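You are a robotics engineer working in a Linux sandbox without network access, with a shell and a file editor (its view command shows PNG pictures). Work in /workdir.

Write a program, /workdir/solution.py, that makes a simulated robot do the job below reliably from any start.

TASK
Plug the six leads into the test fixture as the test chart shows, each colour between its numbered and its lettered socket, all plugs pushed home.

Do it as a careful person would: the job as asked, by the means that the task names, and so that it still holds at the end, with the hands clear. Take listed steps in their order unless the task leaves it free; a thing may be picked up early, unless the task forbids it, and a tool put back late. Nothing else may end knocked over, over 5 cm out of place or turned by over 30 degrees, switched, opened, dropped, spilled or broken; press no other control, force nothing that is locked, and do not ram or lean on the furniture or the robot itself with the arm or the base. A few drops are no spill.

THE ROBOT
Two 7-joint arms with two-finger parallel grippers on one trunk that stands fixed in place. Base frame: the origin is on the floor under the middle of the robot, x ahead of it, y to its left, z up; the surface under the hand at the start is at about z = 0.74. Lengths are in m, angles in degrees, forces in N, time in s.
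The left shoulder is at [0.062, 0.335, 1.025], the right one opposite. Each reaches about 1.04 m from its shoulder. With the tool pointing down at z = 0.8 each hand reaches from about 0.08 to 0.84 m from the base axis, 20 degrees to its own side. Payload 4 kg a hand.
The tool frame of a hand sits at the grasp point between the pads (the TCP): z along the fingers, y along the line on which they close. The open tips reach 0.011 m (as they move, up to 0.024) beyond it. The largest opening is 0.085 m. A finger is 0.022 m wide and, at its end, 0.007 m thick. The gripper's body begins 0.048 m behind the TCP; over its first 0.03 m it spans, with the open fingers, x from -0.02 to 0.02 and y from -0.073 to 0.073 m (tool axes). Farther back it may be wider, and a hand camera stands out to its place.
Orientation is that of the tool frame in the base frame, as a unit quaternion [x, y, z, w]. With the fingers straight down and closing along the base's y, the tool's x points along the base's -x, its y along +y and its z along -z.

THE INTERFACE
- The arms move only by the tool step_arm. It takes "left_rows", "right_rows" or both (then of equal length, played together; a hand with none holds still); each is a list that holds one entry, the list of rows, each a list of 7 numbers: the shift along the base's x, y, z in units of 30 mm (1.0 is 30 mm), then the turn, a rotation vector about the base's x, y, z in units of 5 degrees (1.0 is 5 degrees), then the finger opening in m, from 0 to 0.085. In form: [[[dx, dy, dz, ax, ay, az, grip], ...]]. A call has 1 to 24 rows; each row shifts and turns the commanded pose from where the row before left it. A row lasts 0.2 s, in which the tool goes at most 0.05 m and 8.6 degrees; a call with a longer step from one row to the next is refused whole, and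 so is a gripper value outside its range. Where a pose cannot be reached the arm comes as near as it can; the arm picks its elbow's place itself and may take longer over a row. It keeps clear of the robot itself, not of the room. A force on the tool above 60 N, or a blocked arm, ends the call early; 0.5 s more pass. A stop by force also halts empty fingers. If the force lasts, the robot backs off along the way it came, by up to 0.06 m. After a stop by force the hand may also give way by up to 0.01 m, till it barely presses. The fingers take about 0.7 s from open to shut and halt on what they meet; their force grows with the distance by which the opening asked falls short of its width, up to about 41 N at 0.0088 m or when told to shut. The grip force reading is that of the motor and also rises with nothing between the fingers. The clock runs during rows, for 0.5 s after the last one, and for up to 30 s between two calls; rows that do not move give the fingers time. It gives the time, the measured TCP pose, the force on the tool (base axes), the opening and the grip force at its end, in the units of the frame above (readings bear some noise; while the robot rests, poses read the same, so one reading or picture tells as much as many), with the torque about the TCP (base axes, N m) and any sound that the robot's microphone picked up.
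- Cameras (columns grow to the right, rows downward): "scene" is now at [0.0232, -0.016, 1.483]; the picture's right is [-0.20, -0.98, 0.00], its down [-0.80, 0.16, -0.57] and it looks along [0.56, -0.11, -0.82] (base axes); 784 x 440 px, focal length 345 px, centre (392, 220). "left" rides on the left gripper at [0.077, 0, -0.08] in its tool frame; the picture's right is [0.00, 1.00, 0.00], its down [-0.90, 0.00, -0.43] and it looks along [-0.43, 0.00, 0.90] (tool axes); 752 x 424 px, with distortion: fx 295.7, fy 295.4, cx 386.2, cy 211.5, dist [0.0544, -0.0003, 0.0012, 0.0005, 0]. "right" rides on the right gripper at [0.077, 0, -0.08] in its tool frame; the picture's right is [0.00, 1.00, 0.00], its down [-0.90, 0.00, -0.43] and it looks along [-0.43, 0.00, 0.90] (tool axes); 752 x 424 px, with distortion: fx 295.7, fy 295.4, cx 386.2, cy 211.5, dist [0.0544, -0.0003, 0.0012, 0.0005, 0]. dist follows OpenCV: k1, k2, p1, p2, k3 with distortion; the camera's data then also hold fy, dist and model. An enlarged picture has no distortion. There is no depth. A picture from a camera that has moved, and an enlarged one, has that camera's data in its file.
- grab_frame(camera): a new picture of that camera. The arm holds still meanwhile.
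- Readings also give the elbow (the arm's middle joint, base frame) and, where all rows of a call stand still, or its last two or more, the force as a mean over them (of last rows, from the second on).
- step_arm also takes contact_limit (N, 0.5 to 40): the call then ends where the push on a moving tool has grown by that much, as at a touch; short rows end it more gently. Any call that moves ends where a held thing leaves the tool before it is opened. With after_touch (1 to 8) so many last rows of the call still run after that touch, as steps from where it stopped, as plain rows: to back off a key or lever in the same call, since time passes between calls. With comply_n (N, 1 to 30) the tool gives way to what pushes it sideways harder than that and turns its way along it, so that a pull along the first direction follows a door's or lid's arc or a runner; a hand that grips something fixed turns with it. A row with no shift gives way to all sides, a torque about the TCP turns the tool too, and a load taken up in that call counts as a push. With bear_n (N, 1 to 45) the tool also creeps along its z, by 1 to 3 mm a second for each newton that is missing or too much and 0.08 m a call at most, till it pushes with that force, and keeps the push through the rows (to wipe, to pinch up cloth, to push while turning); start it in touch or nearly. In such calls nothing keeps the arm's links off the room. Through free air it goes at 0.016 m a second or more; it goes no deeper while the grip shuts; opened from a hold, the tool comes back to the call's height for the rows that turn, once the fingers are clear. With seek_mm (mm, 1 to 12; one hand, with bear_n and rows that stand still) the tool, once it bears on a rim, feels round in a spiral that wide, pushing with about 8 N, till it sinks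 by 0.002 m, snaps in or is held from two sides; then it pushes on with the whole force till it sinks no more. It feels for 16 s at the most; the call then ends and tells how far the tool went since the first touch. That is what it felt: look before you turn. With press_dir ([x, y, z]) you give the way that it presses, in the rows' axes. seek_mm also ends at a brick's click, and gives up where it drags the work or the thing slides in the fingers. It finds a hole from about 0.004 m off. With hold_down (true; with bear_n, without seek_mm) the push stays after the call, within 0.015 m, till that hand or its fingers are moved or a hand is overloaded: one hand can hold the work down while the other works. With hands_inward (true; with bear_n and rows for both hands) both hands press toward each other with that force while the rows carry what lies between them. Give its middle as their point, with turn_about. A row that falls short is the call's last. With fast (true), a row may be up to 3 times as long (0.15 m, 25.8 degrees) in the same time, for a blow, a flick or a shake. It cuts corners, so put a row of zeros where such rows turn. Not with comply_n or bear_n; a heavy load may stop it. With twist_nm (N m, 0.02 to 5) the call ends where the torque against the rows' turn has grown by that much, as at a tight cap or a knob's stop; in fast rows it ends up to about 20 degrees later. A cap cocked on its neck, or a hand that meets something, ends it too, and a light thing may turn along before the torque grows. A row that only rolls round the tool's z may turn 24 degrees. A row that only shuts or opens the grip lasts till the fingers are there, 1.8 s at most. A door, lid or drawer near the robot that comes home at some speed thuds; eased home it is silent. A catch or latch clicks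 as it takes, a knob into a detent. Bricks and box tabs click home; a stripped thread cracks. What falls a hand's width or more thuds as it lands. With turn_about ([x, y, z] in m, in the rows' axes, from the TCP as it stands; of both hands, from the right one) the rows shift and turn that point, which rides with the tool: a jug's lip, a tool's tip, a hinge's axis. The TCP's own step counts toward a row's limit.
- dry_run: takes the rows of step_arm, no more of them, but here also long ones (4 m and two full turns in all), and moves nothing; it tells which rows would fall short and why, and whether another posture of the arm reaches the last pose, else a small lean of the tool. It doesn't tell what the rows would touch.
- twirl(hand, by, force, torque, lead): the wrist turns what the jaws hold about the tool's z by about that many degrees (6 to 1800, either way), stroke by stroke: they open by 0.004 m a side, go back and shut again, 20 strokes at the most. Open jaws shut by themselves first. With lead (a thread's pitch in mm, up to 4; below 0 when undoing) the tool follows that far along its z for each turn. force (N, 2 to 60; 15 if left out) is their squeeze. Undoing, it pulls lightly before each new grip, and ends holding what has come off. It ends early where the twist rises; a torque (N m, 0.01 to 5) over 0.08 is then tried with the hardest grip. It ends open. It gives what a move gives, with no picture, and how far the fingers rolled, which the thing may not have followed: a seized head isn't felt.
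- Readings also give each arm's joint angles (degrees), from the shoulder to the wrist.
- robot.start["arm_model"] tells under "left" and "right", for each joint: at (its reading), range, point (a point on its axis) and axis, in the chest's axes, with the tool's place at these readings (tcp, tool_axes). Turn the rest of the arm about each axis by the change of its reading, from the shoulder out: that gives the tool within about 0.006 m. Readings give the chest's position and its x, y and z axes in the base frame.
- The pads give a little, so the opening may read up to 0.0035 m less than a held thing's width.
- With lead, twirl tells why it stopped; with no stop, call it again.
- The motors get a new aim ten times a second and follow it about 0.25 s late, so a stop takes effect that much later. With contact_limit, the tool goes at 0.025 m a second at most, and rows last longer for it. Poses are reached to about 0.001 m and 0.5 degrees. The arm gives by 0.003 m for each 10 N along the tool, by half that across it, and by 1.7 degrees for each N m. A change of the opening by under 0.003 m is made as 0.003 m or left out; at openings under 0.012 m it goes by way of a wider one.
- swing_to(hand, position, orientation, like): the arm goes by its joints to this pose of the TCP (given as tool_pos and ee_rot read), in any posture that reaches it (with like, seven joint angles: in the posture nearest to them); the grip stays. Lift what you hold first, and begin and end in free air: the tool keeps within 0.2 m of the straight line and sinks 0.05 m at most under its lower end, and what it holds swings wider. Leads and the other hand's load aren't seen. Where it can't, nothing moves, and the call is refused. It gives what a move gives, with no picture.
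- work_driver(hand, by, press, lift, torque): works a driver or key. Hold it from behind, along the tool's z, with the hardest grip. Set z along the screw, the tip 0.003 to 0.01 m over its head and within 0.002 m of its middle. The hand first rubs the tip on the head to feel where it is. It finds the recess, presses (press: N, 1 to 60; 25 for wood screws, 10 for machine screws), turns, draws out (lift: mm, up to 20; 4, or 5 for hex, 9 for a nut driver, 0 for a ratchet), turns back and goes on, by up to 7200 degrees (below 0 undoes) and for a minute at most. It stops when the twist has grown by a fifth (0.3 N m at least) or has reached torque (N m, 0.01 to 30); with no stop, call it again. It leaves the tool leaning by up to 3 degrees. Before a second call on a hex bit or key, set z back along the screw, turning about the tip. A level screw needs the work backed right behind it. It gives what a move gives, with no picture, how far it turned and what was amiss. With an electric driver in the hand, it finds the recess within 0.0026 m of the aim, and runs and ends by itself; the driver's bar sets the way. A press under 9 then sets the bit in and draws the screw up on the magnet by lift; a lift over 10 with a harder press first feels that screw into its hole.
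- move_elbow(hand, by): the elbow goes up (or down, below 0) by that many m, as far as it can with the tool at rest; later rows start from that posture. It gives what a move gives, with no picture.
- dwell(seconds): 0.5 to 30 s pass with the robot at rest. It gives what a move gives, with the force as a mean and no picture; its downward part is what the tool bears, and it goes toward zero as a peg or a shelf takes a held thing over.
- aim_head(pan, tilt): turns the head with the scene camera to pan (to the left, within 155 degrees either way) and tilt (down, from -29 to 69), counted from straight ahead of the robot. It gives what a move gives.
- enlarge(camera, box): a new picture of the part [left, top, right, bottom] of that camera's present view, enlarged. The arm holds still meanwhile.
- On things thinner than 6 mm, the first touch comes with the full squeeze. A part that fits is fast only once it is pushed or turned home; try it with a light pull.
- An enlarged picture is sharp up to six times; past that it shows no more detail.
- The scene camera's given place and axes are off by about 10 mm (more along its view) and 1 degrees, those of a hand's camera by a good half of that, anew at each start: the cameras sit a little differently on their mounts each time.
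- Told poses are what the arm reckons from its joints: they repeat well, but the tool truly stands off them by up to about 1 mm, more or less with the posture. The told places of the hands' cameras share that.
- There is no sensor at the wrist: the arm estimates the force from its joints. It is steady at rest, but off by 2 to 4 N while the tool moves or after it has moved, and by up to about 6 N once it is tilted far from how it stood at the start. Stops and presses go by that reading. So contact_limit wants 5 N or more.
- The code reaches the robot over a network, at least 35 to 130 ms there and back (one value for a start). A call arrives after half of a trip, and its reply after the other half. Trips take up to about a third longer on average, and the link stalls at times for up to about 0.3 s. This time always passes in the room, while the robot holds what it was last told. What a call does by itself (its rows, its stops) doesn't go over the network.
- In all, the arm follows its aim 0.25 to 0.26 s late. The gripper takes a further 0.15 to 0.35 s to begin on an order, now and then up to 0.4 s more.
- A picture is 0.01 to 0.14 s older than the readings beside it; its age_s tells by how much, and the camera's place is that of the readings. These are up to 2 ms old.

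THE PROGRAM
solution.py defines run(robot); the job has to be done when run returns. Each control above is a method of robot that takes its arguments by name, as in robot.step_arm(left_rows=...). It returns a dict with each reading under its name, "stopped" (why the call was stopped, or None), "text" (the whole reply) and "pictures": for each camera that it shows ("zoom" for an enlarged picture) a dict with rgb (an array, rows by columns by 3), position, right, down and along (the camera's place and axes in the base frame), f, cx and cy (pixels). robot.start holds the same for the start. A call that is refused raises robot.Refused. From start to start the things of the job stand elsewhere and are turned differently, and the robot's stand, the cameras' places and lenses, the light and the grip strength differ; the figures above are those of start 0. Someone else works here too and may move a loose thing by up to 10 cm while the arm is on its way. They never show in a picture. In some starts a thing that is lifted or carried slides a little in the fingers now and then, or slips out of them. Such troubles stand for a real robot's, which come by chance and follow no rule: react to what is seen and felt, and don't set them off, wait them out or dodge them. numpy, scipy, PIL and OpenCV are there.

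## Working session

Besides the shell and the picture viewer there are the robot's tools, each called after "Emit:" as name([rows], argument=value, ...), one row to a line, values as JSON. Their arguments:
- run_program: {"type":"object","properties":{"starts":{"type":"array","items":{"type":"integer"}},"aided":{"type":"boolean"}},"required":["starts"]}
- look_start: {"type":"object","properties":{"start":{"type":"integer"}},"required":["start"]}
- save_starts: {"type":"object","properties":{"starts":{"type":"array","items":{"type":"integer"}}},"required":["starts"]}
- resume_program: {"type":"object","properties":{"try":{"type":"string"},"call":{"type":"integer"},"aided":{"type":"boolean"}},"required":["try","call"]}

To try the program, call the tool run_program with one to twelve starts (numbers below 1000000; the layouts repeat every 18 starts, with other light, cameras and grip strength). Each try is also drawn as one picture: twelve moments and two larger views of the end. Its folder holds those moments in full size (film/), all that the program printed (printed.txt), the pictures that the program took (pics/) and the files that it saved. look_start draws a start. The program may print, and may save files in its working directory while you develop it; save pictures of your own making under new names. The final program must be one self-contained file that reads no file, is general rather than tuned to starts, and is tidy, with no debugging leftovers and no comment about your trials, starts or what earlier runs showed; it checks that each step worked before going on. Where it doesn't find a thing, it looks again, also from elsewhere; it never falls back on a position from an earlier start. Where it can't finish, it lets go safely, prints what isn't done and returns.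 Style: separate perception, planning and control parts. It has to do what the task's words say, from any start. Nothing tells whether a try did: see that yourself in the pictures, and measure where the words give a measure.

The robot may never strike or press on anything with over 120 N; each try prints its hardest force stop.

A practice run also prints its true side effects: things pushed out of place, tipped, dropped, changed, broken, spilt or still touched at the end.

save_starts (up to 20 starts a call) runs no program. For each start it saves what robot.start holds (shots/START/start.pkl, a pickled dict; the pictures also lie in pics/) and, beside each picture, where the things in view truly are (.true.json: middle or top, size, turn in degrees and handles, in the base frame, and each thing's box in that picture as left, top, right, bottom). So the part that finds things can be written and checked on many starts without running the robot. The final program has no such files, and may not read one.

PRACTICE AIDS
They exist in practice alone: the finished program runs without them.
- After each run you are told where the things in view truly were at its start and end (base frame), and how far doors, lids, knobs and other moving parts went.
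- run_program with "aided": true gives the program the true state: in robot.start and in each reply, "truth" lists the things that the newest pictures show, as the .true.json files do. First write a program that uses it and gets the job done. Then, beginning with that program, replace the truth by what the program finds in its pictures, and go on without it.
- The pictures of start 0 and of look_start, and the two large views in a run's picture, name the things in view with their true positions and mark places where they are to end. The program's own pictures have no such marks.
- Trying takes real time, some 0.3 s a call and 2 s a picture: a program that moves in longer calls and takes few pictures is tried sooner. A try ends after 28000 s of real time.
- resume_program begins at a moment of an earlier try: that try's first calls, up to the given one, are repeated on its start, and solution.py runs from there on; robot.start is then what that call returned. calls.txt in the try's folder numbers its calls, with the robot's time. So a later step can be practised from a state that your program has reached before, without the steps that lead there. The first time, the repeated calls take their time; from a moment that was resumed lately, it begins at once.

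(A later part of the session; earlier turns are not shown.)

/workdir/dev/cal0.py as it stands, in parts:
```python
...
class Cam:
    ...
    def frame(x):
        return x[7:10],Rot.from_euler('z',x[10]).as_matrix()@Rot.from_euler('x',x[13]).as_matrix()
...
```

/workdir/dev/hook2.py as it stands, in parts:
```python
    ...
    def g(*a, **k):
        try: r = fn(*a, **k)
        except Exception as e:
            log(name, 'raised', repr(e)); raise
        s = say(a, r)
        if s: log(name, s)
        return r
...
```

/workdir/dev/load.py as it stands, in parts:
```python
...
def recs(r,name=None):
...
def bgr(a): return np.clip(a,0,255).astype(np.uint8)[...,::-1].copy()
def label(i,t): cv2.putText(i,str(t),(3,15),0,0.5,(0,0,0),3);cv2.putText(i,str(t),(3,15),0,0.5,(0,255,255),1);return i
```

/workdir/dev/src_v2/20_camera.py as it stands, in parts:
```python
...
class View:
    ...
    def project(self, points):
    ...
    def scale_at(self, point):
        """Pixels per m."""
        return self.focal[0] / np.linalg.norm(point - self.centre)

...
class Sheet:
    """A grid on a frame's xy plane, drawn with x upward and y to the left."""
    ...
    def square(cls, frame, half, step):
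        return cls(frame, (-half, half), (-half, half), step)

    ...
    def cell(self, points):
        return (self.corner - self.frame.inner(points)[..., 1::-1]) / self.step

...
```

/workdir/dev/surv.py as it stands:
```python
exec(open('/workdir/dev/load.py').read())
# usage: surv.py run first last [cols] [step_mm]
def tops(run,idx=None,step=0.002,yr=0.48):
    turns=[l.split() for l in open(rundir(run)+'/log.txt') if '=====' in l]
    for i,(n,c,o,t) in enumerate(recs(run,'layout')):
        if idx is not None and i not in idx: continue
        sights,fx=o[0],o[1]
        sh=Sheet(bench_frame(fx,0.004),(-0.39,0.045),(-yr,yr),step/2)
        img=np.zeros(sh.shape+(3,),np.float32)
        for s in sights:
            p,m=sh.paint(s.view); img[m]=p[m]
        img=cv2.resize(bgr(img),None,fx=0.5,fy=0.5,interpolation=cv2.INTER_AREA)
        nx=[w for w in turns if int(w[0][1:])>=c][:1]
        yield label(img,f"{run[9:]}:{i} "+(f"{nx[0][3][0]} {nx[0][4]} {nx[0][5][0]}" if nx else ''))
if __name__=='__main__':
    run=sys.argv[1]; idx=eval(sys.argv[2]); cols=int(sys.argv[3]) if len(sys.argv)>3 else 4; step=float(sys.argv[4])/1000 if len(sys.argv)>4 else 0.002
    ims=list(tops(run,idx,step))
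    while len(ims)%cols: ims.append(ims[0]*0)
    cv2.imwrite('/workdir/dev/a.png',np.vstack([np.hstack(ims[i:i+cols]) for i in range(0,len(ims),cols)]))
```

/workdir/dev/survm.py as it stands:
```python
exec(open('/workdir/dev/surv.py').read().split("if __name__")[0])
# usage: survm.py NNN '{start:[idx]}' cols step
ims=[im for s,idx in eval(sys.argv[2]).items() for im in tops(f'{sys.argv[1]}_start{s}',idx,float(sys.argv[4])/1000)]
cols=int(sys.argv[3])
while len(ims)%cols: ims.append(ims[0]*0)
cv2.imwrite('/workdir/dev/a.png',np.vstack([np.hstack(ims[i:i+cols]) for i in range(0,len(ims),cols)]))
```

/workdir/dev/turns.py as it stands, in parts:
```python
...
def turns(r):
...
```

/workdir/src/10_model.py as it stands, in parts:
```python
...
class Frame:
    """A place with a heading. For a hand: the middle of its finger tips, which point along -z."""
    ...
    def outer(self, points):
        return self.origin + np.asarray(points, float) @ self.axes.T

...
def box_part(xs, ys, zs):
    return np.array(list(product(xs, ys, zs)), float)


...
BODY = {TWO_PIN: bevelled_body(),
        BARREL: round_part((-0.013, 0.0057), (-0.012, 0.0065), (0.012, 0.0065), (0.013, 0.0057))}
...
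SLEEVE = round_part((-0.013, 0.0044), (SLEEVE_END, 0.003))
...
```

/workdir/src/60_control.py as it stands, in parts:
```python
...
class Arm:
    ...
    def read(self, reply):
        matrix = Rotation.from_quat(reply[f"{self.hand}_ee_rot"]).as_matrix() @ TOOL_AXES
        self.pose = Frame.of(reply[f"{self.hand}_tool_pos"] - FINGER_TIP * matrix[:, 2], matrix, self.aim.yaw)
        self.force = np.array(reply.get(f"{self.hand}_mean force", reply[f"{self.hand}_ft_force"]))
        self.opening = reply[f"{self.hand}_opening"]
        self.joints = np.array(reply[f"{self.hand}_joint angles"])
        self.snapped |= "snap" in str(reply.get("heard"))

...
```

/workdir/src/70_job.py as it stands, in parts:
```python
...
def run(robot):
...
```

View /workdir/dev/a.png

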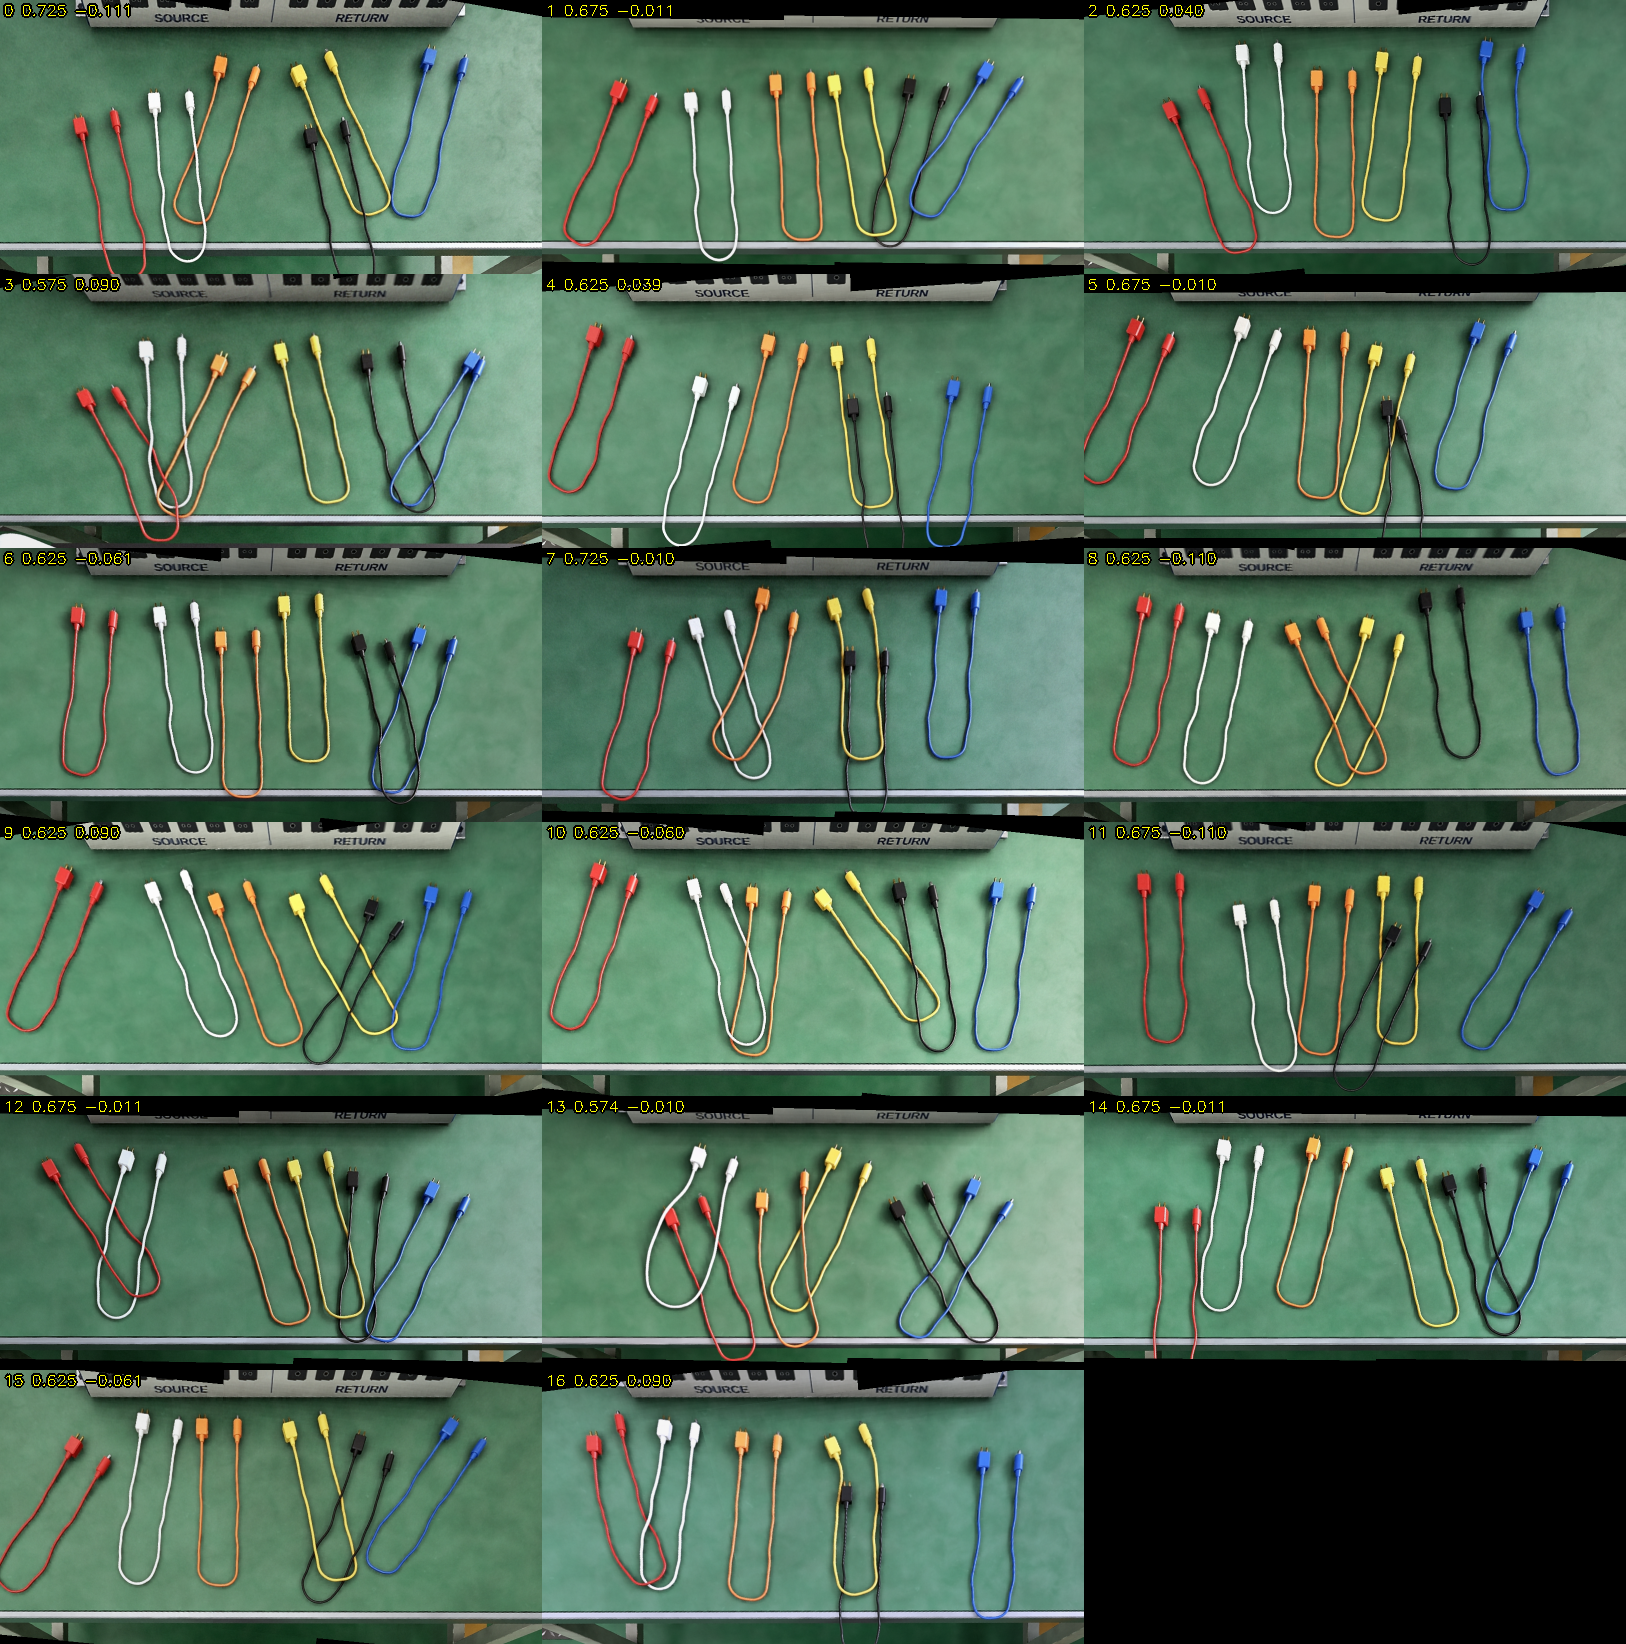

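```bash
cd /workdir && python3 dev/turns.py 014_start1 '[5,6,7,26,27]' 230 | grep -v __init__; echo; python3 dev/turns.py 014_start3 '[18,24,25]' 260 | grep -v __init__; python3 dev/survm.py 014 '{1:[3,4,5,6,7,9,11,14,15,20,22,26]}' 3 1.7
```

```text
[227 376s] ===== right yellow barrel (577.7 -124.7 746.3 | -15.0 0.0 0.0) q0.87
[236 395s] measure_plug yellow barrel (578.5 -124.2 746.1 | -11.8 0.0 0.0) q0.86 (5.7s)
[236 395s] way_out [ 0. 35.  5.] stay=True
[240 403s] grasp (14.0 -0.0 -2.0 | 0.0 -0.0 0.0) open 18 yaw -12 snag 16 entry [0. 0. 0.]
[241 403s] fit_plug 1 yellow barrel (577.3 -124.3 746.1 | -11.2 -0.0 -0.0) q0.91 moved (-1.1 -0.3 0.0 | 0.6 -0.0 -0.0) TRUE d[-0.7  0.7  0.1] yaw -11 tilt 90 (0.2s)
[243 407s] took (-14.2 -0.0 -0.6 | 0.0 -0.2 0.0) 12.8
[252 418s] ===== right yellow barrel (573.7 -90.7 746.3 | -7.5 0.0 0.0) q0.82
[261 438s] measure_plug yellow barrel (576.3 -90.5 746.1 | -2.9 0.0 -0.0) q0.94 (2.2s)
[261 438s] way_out [ 0. 25.  5.] stay=True
[265 445s] grasp (14.0 -0.0 -5.8 | -0.0 -0.0 0.0) open 18 yaw -3 snag 4 entry [0. 0. 0.]
[266 445s] fit_plug 1 yellow barrel (575.6 -90.5 746.1 | -3.1 -0.0 -0.0) q0.98 moved (-0.6 -0.1 0.0 | -0.2 -0.0 -0.0) TRUE d[-1.4  0.5 -0.9] yaw -3 tilt 90 (0.1s)
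[267 446s] PRINT yellow barrel plug: the fingers came down on something
[273 453s] ===== left yellow barrel (574.7 -94.7 746.3 | -7.5 0.0 0.0) q0.83
[282 476s] measure_plug yellow barrel (573.7 -95.0 746.4 | -4.0 -0.0 0.0) q0.95 (3.1s)
[282 476s] way_out [ 0. 15.  5.] stay=False
[287 484s] grasp (-13.5 -0.0 -1.4 | 0.0 3.0 -0.0) open 18 yaw -4 snag 20 entry [ 8.  8. 14.]
[288 484s] fit_plug 1 yellow barrel (573.2 -95.2 746.4 | -4.0 -0.0 0.0) q0.87 moved (-0.6 -0.2 0.0 | 0.0 -0.0 0.0) TRUE d[-2.8 -1.2  0.4] yaw -4 tilt 90 (0.3s)
[289 486s] PRINT yellow barrel plug: the fingers came down on something
[823 1352s] ===== left yellow barrel (562.7 -116.7 746.3 | -30.0 0.0 0.0) q0.44
[832 1386s] measure_plug yellow barrel (562.2 -117.8 747.0 | -28.4 -2.9 0.0) q0.52 (2.8s)
[832 1386s] way_out [45.  0.  5.] stay=False
[837 1397s] grasp (-5.0 0.0 -3.2 | 0.0 12.0 0.0) open 18 yaw -28 snag 20 entry [36.  0. 14.]
[838 1397s] fit_plug 1 yellow barrel (562.2 -117.8 747.0 | -28.4 -2.9 0.0) q-0.20 moved (0.0 0.0 0.0 | 0.0 -0.0 0.0) TRUE d[17.2 18.2 -1. ] yaw -43 tilt 81 (0.2s)
[838 1397s] PRINT yellow barrel plug: it has moved
[847 1404s] ===== right yellow barrel (543.7 -135.7 746.3 | -52.5 0.0 0.0) q0.80
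[856 1425s] measure_plug yellow barrel (544.6 -135.0 746.5 | -50.0 -2.1 -0.0) q0.91 (4.0s)
[856 1425s] way_out [-23.  10.   5.] stay=False
[860 1433s] grasp (-13.5 -0.0 -1.4 | 0.0 3.0 -0.0) open 23 yaw -50 snag 60 entry [0. 0. 0.]
[861 1433s] fit_plug 1 yellow barrel (544.8 -135.2 746.5 | -48.7 -2.1 -0.0) q0.81 moved (0.2 0.0 0.0 | 1.3 -0.0 -0.0) TRUE d[-0.2  0.8 -1.5] yaw -50 tilt 83 (0.1s)
[863 1436s] took (13.8 0.0 0.4 | 0.0 -2.7 0.0) 13.1
[864 1438s]    step_arm stopped in row 3 (right hand): the force on the tool changed by as much as was asked; the commanded pose now lies on the row's line, as far along as the tool got
[865 1441s]    step_arm stopped in row 3 (right hand): the force on the tool changed by as much as was asked; the commanded pose now lies on the row's line, as far along as the tool got
[868 1445s] PRINT yellow barrel plug: the right hand did not get where it was sent

[631 1169s] ===== right blue barrel (411.6 -194.7 746.1 | -75.0 0.0 0.0) q0.84
[640 1186s] measure_plug blue barrel (411.5 -194.8 745.9 | -71.9 0.0 -0.0) q0.95 (3.2s)
[640 1186s] way_out [-32.  13.   5.] stay=False
[645 1197s] grasp (-5.0 -0.0 -3.2 | 0.0 12.0 0.0) open 18 yaw -72 snag 1 entry [-17.  17.  14.]
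[646 1197s] fit_plug 1 blue barrel (411.6 -194.2 745.9 | -72.2 0.0 -0.0) q0.71 moved (-0.5 0.3 0.0 | -0.4 0.0 -0.0) (0.1s)
[647 1199s]    step_arm stopped in row 5 (right hand): the force on the tool changed by as much as was asked; the commanded pose now lies on the row's line, as far along as the tool got
[647 1199s] PRINT blue barrel plug: the fingers came down on something
[777 1421s] ===== left blue barrel (413.6 -193.7 746.1 | -67.5 0.0 0.0) q0.83
[786 1437s] measure_plug blue barrel (413.6 -192.2 746.4 | -71.5 0.0 -0.0) q0.94 (3.8s)
[786 1437s] way_out [-25.  60.   5.] stay=False
[791 1449s] grasp (-5.0 -0.0 -3.2 | 0.0 12.0 -0.0) open 18 yaw -72 snag 8 entry [-17.  17.  14.]
[792 1449s] fit_plug 1 blue barrel (413.8 -191.3 746.4 | -72.9 -0.0 -0.0) q0.70 moved (-0.8 0.4 0.0 | -1.4 -0.0 -0.0) (0.1s)
[794 1452s] took (4.4 -0.0 -2.1 | 0.0 -12.3 0.0) 13.3
[798 1464s] fit_plug 1 blue barrel (434.5 -38.3 822.6 | -1.1 -10.7 -0.1) q0.86 moved (0.3 1.0 1.4 | -1.1 1.8 0.2) (0.1s)
[803 1491s]    step_arm the left tool went since the first touch: [0.0028, 0.0002, 0.0057]
[805 1494s]    step_arm stopped in row 1 (left hand): the held thing left the tool
[808 1497s] plug_in -15.7,-0.2,-0.6/0N -6.2,0.5,-0.7/13N -6.2,0.5,-1.0/3N -6.2,0.5,-0.9/3N -3.6,-0.3,4.7/9N -3.2,-3.0,4.0/18N 7.2,-5.3,8.0/3N 7.2,-5.1,7.9/3N 7.2,-5.1,7.9/3N 7.2,-5.0,7.9/3N
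[812 1501s] press grasp (-46.5 -130.0 -5.9 | 0.0 5.0 -0.0)
[823 1514s]    step_arm heard: snap
[825 1516s] press_home -6.8,-0.4,-0.5/2N -6.5,-0.1,-0.1/2N -6.5,-0.7,-0.4/13N -6.4,-1.2,-0.9/16N -6.1,-1.8,-1.7/22N -6.1,-2.4,-2.5/24N -6.1,-2.4,-2.6/26N -6.6,1.5,3.0/-0N -6.6,1.5,3.0/12N -6.3,1.4,2.6/18N -2.3,0.5,1.5/18N*snap -2.4,1.0,3.0/0N -2.4,1.0,3.0/1N
[832 1525s] ===== left blue two-pin (437.6 -189.7 746.1 | -75.0 0.0 0.0) q0.94
[841 1539s] measure_plug blue two-pin (439.2 -188.9 746.4 | -75.9 -0.0 0.0) q0.97 (1.5s)
[841 1539s] way_out [-6. 14.  5.] stay=False
[843 1542s]    dry_run left hand would fall short: row 3, 4, 5, 6, 7 (row 3: joint 4 at its end (1 is at the shoulder); short by 0.01 m and 35.0 degrees; another posture of the arm reaches the last pose)
[843 1542s] PRINT blue two-pin plug: the arm cannot follow the way to it
```

View /workdir/dev/a.png

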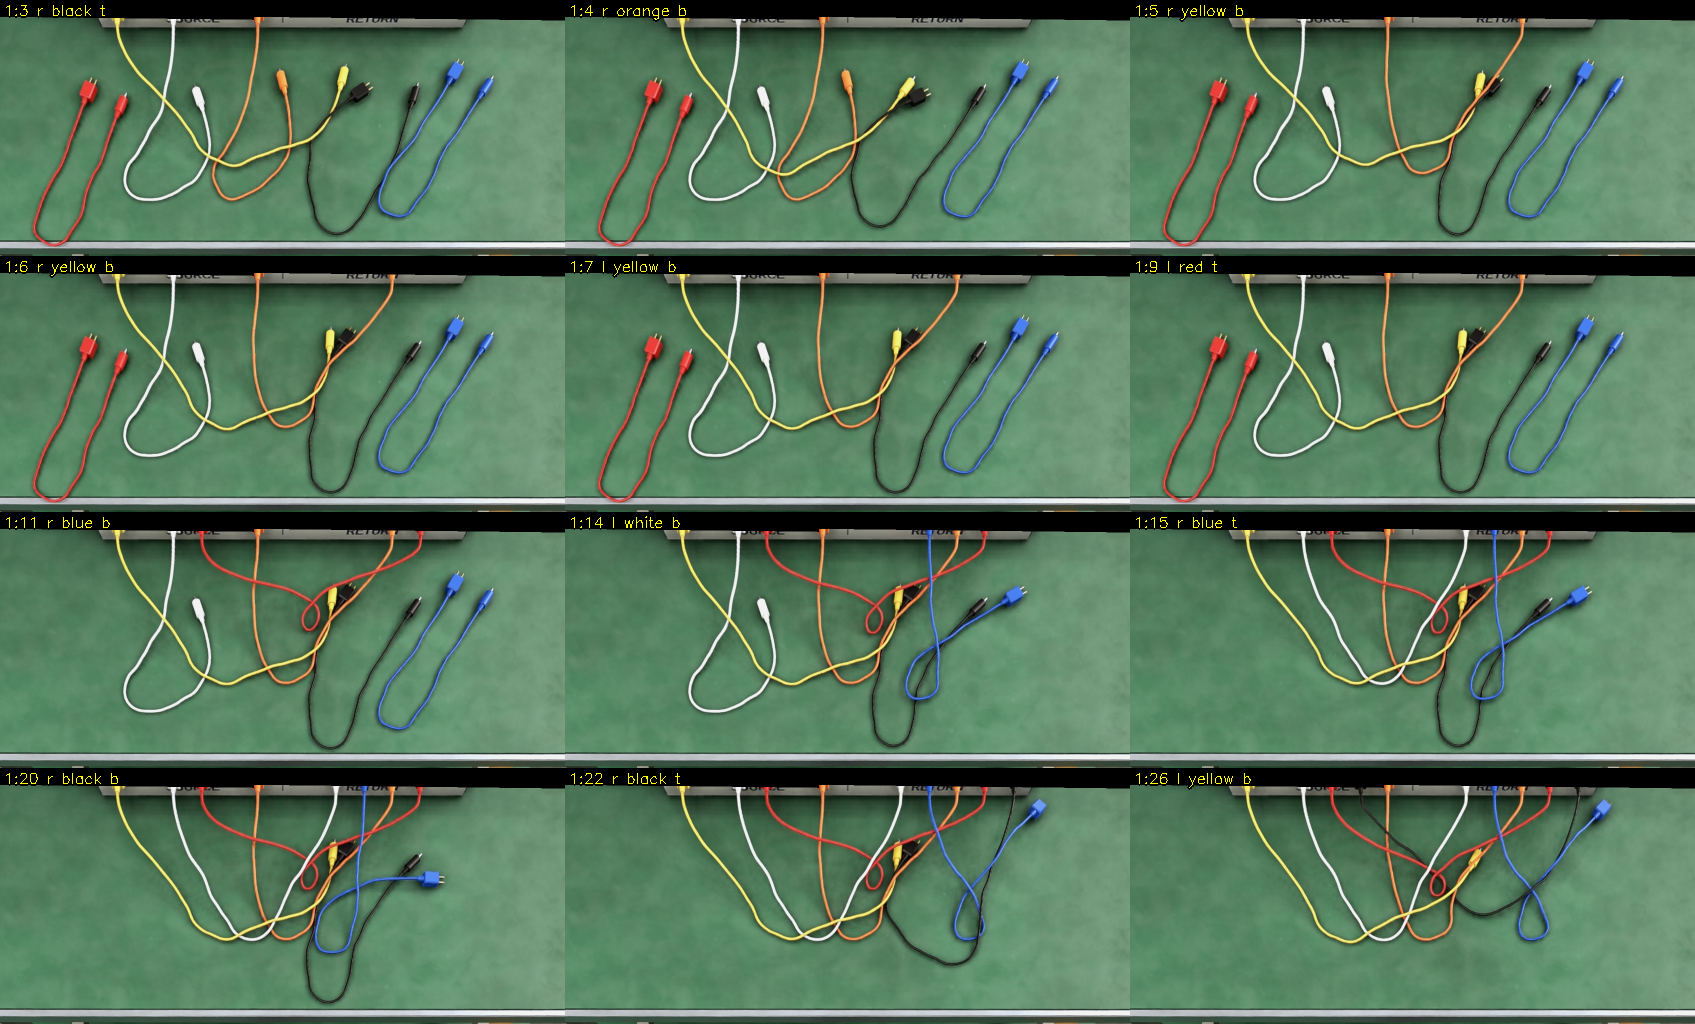

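```bash
cd /workdir && cat dev/t_free.py | head -40; sed -n 264,270p runs/014_start1/calls.txt | cut -c1-300
cat > dev/gv.py <<'E'
exec(open('/workdir/dev/load.py').read())
# usage: gv.py NNN '{start:[turn idx]}' : per turn close view, clutter map with fingers, last look
import turns as TT
def panel(run,ids):
    T=TT.turns(run); R=list(recs(run,'find_clutter,grasp,fit_plug,cord_on'))
    for i in ids:
        lo,hi=T[i]['call'],T[i+1]['call'] if i+1<len(T) else 1e9
        rs=[r for r in R if lo<=r[1]<hi]
        fc=[r for r in rs if r[0]=='find_clutter']; g=[r for r in rs if r[0]=='grasp']
        if not fc: continue
        (sights,plug,bz),_,cl=fc[0][2]
        def crop(view,pl,half=0.045):
            c=view.project(pl.frame.origin);h=half*view.scale_at(pl.frame.origin)
            M=np.float32([[140/h,0,140-c[0]*140/h],[0,140/h,140-c[1]*140/h]])
            im=cv2.warpAffine(bgr(view.rgb),M,(280,280))
            px=view.project(pl.frame.outer(BODY[pl.kind]))@M[:,:2].T+M[:,2]
            cv2.polylines(im,[cv2.convexHull(np.int32(px))],True,(255,0,255),1)
            return im[::-1,::-1].copy()
        ims=[label(crop(sights[0].view,plug),f'{run[9:]}:{i} {T[i]["n"]} {T[i]["f"]}')]
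        sh=Sheet.square(Frame(plug.frame.origin),0.05,0.1/279);im=np.zeros((280,280,3),np.uint8)
        for p,c in zip(cl,sh.cell(cl)):
            col=cv2.applyColorMap(np.uint8([[min((p[2]-bz)/0.04,1)*255]]),cv2.COLORMAP_JET)[0,0].tolist();cv2.circle(im,tuple(np.int32(c)),2,col,-1)
        for part in (BODY[plug.kind],SLEEVE): cv2.polylines(im,[cv2.convexHull(np.int32(sh.cell(plug.frame.outer(part))))],True,(255,0,255),1)
        if g:
            gr=g[0][2][1]
            for pose,col in ((gr.landing,(128,128,128)),(gr.pose,(255,255,255))):
                for s in (-1,1): cv2.polylines(im,[cv2.convexHull(np.int32(sh.cell(pose.outer(box_part((-.011,.011),(s*gr.opening/2,s*(gr.opening/2+.007)),(0,))))))],True,col,1)
        ims.append(im)
        last=[r for r in rs if r[0]=='fit_plug' and len(r[2][0][0])==1]
        ims.append(crop(last[-1][2][0][0][0].view,last[-1][2][0][1],0.035) if last else im*0)
        yield np.hstack(ims)
if __name__=='__main__':
    ims=[im for s,idx in eval(sys.argv[2]).items() for im in panel(f'{sys.argv[1]}_start{s}',idx)]
    if len(ims)%2: ims.append(ims[0]*0)
    cv2.imwrite('/workdir/dev/b.png',np.vstack([np.hstack(ims[i:i+2]) for i in range(0,len(ims),2)]))
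E
python3 dev/gv.py 014 '{1:[6,7,20,23,26,27],3:[5,18,29],4:[18]}'
```

```text
exec(open('/workdir/dev/t_plan.py').read().split("if __name__")[0])
for r in sys.argv[1:]:
    s=int(r.split('start')[1]);fx=None
    for n,c,o,T in recs(r,'layout,find_clutter'):
        if n=='layout': fx=o[1];wanted=o[3];lo=o;continue
        (S,p,bz),k,cl=o;p=settled(p,bz);pl=planner(s,fx,{n:HOME for n in CH if n not in wanted})
        t0=time.time();hs=pl.hands_for(p)
        if not hs: print(c,nm(p.name),'no hand');continue
        h=hs[0];g=pl.freest(h,pl.ways_in(h,p),cl);direct=g is not None and hindrance(g,cl)<14
        first=g and round(hindrance(g,cl))
        if not direct: g=pl.freest(h,pl.workable(h,shifting_grasps(p)),cl)
        w=pl.way_out(h,p,g,cl,not direct)
        if not direct or any(g.entry) or np.linalg.norm(w.origin-g.pose.origin)>0.02:
            print(r[9:],c,nm(p.name),'direct' if direct else 'shift',first,fmt(p.frame.relate(g.pose)),round(hindrance(g,cl)),np.round(np.array(g.entry)*1000),'out',np.round((w.origin-g.pose.origin)*1000),f'{time.time()-t0:.1f}s')
    L=Layout([Sight(s.view,lo[1],lo[2]) for s in lo[0]],*lo[1:4]);t0=time.time()
    print(fp(p),fmt(pl.resting_pose(h,p,g,L)),time.time()-t0)
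    q=replace(p,kind=TWO_PIN,frame=replace(p.frame,roll=80));g=pl.freest(h,pl.workable(h,shifting_grasps(q)),cl[:0]);q=as_held(q,g.pose);q=replace(q,frame=g.pose.carry(q.frame))
    print(fmt(g.pose),g.widths,fmt(pl.resting_pose(h,q,g,L,42)),fmt(pl.resting_pose(h,q,g,L,-42)),time.time()-t0)
264 442.9 s step_arm
265 444.7 s step_arm
266 444.7 s enlarge
267 446.4 s step_arm
268 448.2 s step_arm
269 451.7 s step_arm
270 453.2 s swing_to
```

View /workdir/dev/b.png

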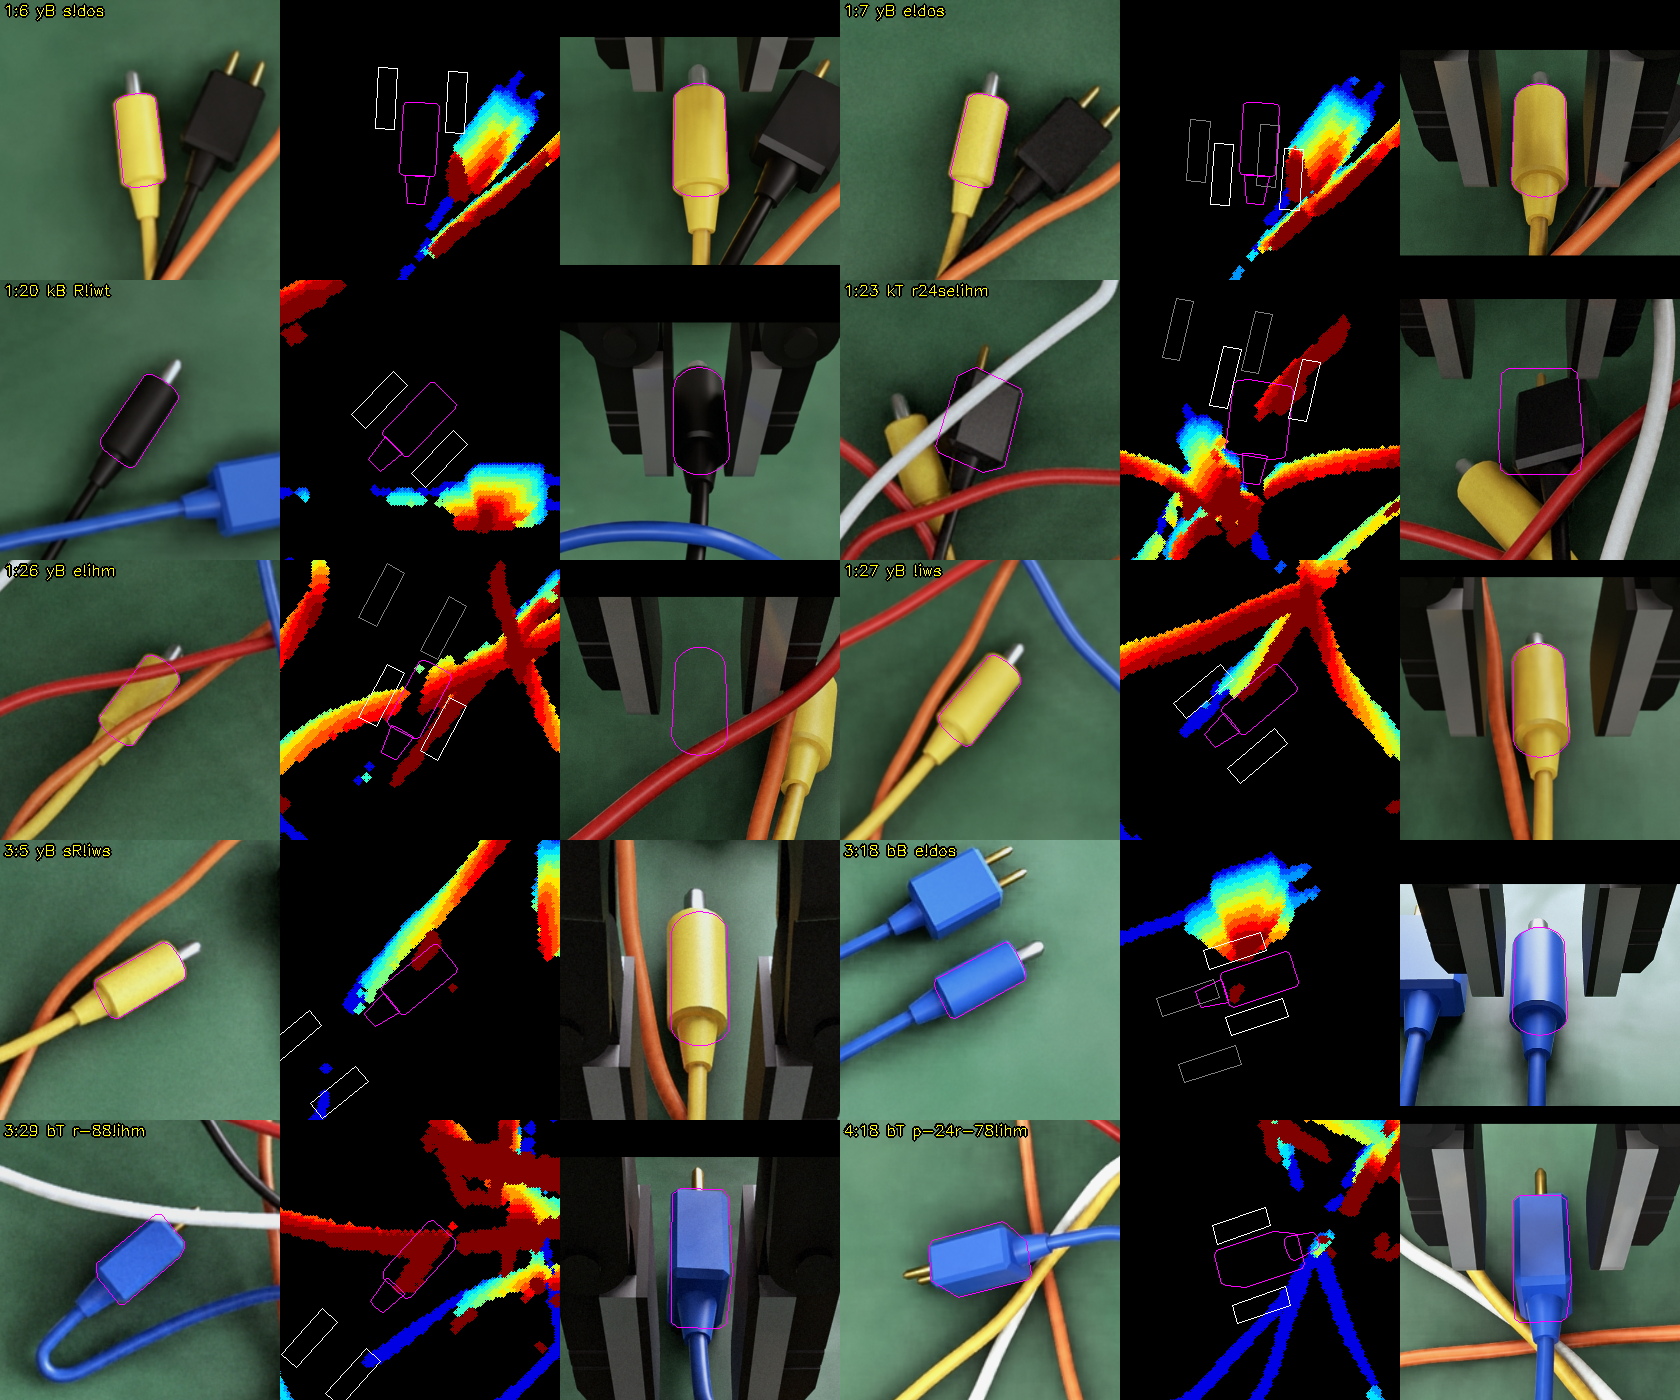

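```bash
cd /workdir
python3 dev/turns.py 014_start9 '[2,11,12,14]' 200 | grep -v __init__; echo; python3 dev/turns.py 014_start5 '[25]' 900 | grep -v __init__; python3 dev/survm.py 014 '{9:[4,5,6,9,10,11,12,13,14,15,16,28]}' 3 1.7
```

```text
[134 219s] ===== left yellow barrel (578.7 -10.4 746.5 | 22.5 0.0 0.0) q0.84
[143 247s] measure_plug yellow barrel (578.1 -10.3 746.0 | 21.4 0.0 0.0) q0.92 (4.3s)
[143 247s] way_out [-14.  -6.   5.] stay=False
[147 254s] grasp (-5.0 0.0 -3.2 | 0.0 12.0 0.0) open 23 yaw 21 snag 0 entry [0. 0. 0.]
[148 254s] fit_plug 1 yellow barrel (577.5 -10.6 746.0 | 21.2 -0.0 -0.0) q0.94 moved (-0.7 0.0 0.0 | -0.1 -0.0 -0.0) TRUE d[-1.5  1.4 -1. ] yaw 21 tilt 90 (0.3s)
[150 257s] took (5.4 0.0 2.8 | 0.0 -11.8 0.0) 13.2
[152 260s]    step_arm stopped in row 2 (left hand): the held thing left the tool
[154 263s] PRINT yellow barrel plug: it slipped in the fingers
[415 770s] ===== left black two-pin (604.7 4.5 746.5 | -22.5 0.0 0.0) q0.66
[424 794s] measure_plug black two-pin (600.7 7.1 748.2 | -18.6 -11.5 -0.0) q0.86 (2.2s)
[424 794s] way_out [0. 0. 5.] stay=False
[429 803s] grasp (-38.0 0.0 -0.4 | 0.0 30.0 -0.0) open 14 yaw -19 snag 2 entry [12.  0. 14.]
[430 803s] fit_plug 1 black two-pin (600.1 7.3 748.4 | -21.5 -11.5 0.0) q0.32 moved (-0.7 0.0 -0.0 | -2.8 -0.0 0.6) TRUE d[-2.9  3.3 -0.6] yaw -19 tilt 78 (0.3s)
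[432 806s] took (33.3 -0.0 -18.3 | 0.0 -30.1 0.0) 2.8
[437 813s] resting_pose (496.8 74.3 746.0 | -5.5 30.1 -0.0)
[447 829s] ===== left black two-pin (541.9 77.6 746.5 | -7.5 0.0 0.0) q0.67
[456 848s] measure_plug black two-pin (536.8 77.8 752.2 | -6.8 -10.0 60.6) q0.90 (1.9s)
[456 848s] way_out [-15.   0.   5.] stay=False
[460 855s] grasp (-3.0 -2.6 -0.2 | 0.0 -0.0 -85.6) open 24 yaw -7 snag 0 entry [0. 0. 0.]
[461 855s] fit_plug 1 black two-pin (536.8 77.2 751.1 | -7.5 -10.0 60.6) q0.85 moved (0.3 -1.3 -0.0 | -0.3 0.6 0.1) TRUE d[-2.2  2.2 -1.9] yaw -19 tilt 82 (0.1s)
[463 858s] took (3.0 0.0 3.0 | 0.0 -0.1 90.0) 12.8
[467 864s] resting_pose (521.5 84.7 753.4 | -4.0 0.1 42.0)
[505 926s] ===== right black two-pin (546.9 81.6 746.5 | -30.0 0.0 0.0) q0.61
[514 945s] measure_plug black two-pin (543.1 80.8 753.5 | -20.9 -13.9 78.6) q0.90 (2.2s)
[514 945s] way_out [-14.   6.   5.] stay=False
[518 952s] grasp (-3.0 -6.3 -0.0 | 15.0 -0.0 -90.0) open 23 yaw -18 snag 0 entry [0. 0. 0.]
[519 952s] fit_plug 1 black two-pin (543.7 80.2 751.8 | -20.8 -13.9 78.6) q0.69 moved (1.1 -1.6 0.0 | 0.0 -0.0 -0.0) TRUE d[-0.3  0.2 -1.2] yaw -64 tilt 77 (0.1s)
[521 956s] took (4.4 0.0 5.7 | 0.0 -14.8 90.0) 13.2
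[525 962s] resting_pose (515.4 95.8 755.0 | -28.2 11.0 43.0)

[856 1491s] ===== right red barrel (590.5 299.1 746.4 | 52.5 0.0 0.0) q0.95
[865 1504s] measure_plug red barrel (592.0 298.4 746.2 | 53.0 0.0 -0.0) q0.96 (2.1s)
[865 1504s] way_out [-11. -11.   5.] stay=False
[869 1512s] grasp (-3.0 0.0 -0.7 | 0.0 26.0 -0.0) open 23 yaw 53 snag 0 entry [0. 0. 0.]
[870 1512s] fit_plug 1 red barrel (591.9 296.8 746.2 | 52.8 -0.0 -0.0) q0.92 moved (-1.3 -0.9 0.0 | -0.2 -0.0 -0.0) TRUE d[-0.1 -3.2 -0.8] yaw 53 tilt 90 (0.2s)
[872 1516s] took (3.1 0.0 -0.2 | 0.0 -26.0 0.0) 12.7
[877 1542s] fit_plug 1 red barrel (533.6 -230.7 824.9 | 0.1 -23.6 -0.1) q0.79 moved (-0.5 -0.4 0.2 | 0.3 2.0 -0.1) TRUE d[-1.4 -0.7  0.9] yaw 0 tilt 65 (0.1s)
[882 1568s]    step_arm the right tool went since the first touch: [0.002, -0.002, -0.0007]
[905 1592s] plug_in -15.3,-0.6,-0.7/1N -6.6,-0.2,-1.0/13N -6.5,-0.1,-1.2/0N -6.5,-0.1,-1.1/1N -4.6,-0.5,-1.5/9N -4.4,-0.2,-1.9/20N -4.1,-0.5,-2.5/6N -4.1,-0.3,-2.2/20N -4.1,-0.3,-2.4/24N -4.0,-0.2,-2.7/28N -3.9,-0.4,-2.8/5N -4.1,-0.3,-2.8/18N -4.0,-0.3,-2.6/25N -4.0,-0.4,-2.9/4N -4.0,-0.4,-2.7/15N -3.9,-0.3,-2.6/23N -4.0,-0.3,-2.5/27N -4.0,-0.3,-2.9/5N -3.9,-0.3,-2.7/16N -3.9,-0.3,-2.6/23N -3.9,-0.4,-2.6/29N -3.9,-0.4,-2.9/5N -3.9,-0.4,-2.7/16N -3.9,-0.3,-2.6/24N -3.8,-0.3,-2.5/28N -3.8,-0.4,-2.9/5N -3.9,-0.4,-2.9/5N -3.8,-0.3,-2.7/1N
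[910 1597s] press grasp (-46.5 -220.0 -5.9 | 0.0 5.0 0.0)
[918 1606s]    step_arm stopped in row 3 (right hand): the held thing left the tool
[938 1626s] press_home -6.3,-0.5,0.1/2N -6.2,-0.4,0.5/2N -6.0,-0.3,-0.6/13N -6.2,-0.4,-1.3/19N -6.0,-0.2,-2.6/23N -5.8,-0.3,-3.4/24N -5.6,-0.1,-4.1/27N -5.2,0.4,4.8/1N -2.7,0.4,5.0/9N -2.8,0.5,4.8/16N -2.5,0.3,4.0/22N -2.8,0.3,2.4/28N -2.7,0.6,-0.9/31N -2.7,0.6,-0.9/31N -2.7,0.5,-0.9/32N -2.8,0.5,-1.0/32N -3.5,-0.2,3.3/4N -3.4,-0.1,3.4/14N -3.3,-0.3,2.5/21N -3.2,-0.1,-0.6/26N -3.1,-0.1,-3.7/31N -2.8,-0.3,-4.5/31N -2.1,-0.1,-7.3/30N -1.4,-0.2,-9.3/32N 1.6,-0.1,-15.4/24N 26.5,0.5,4.9/1N 26.4,0.5,3.9/1N 26.4,-0.4,3.7/2N
[942 1630s] press grasp (-25.0 -220.0 -8.2 | 0.0 12.0 0.0)
[945 1634s] press_home -5.5,-0.4,-0.4/1N -5.5,-0.5,-0.3/1N -5.5,-0.5,-0.3/1N
[945 1634s] PRINT red barrel plug: the fingers shut to 0.0 mm
[949 1641s] SOCKET E empty
[963 1641s] PRINT Not plugged in: red barrel
[963 1641s] real 2879
```

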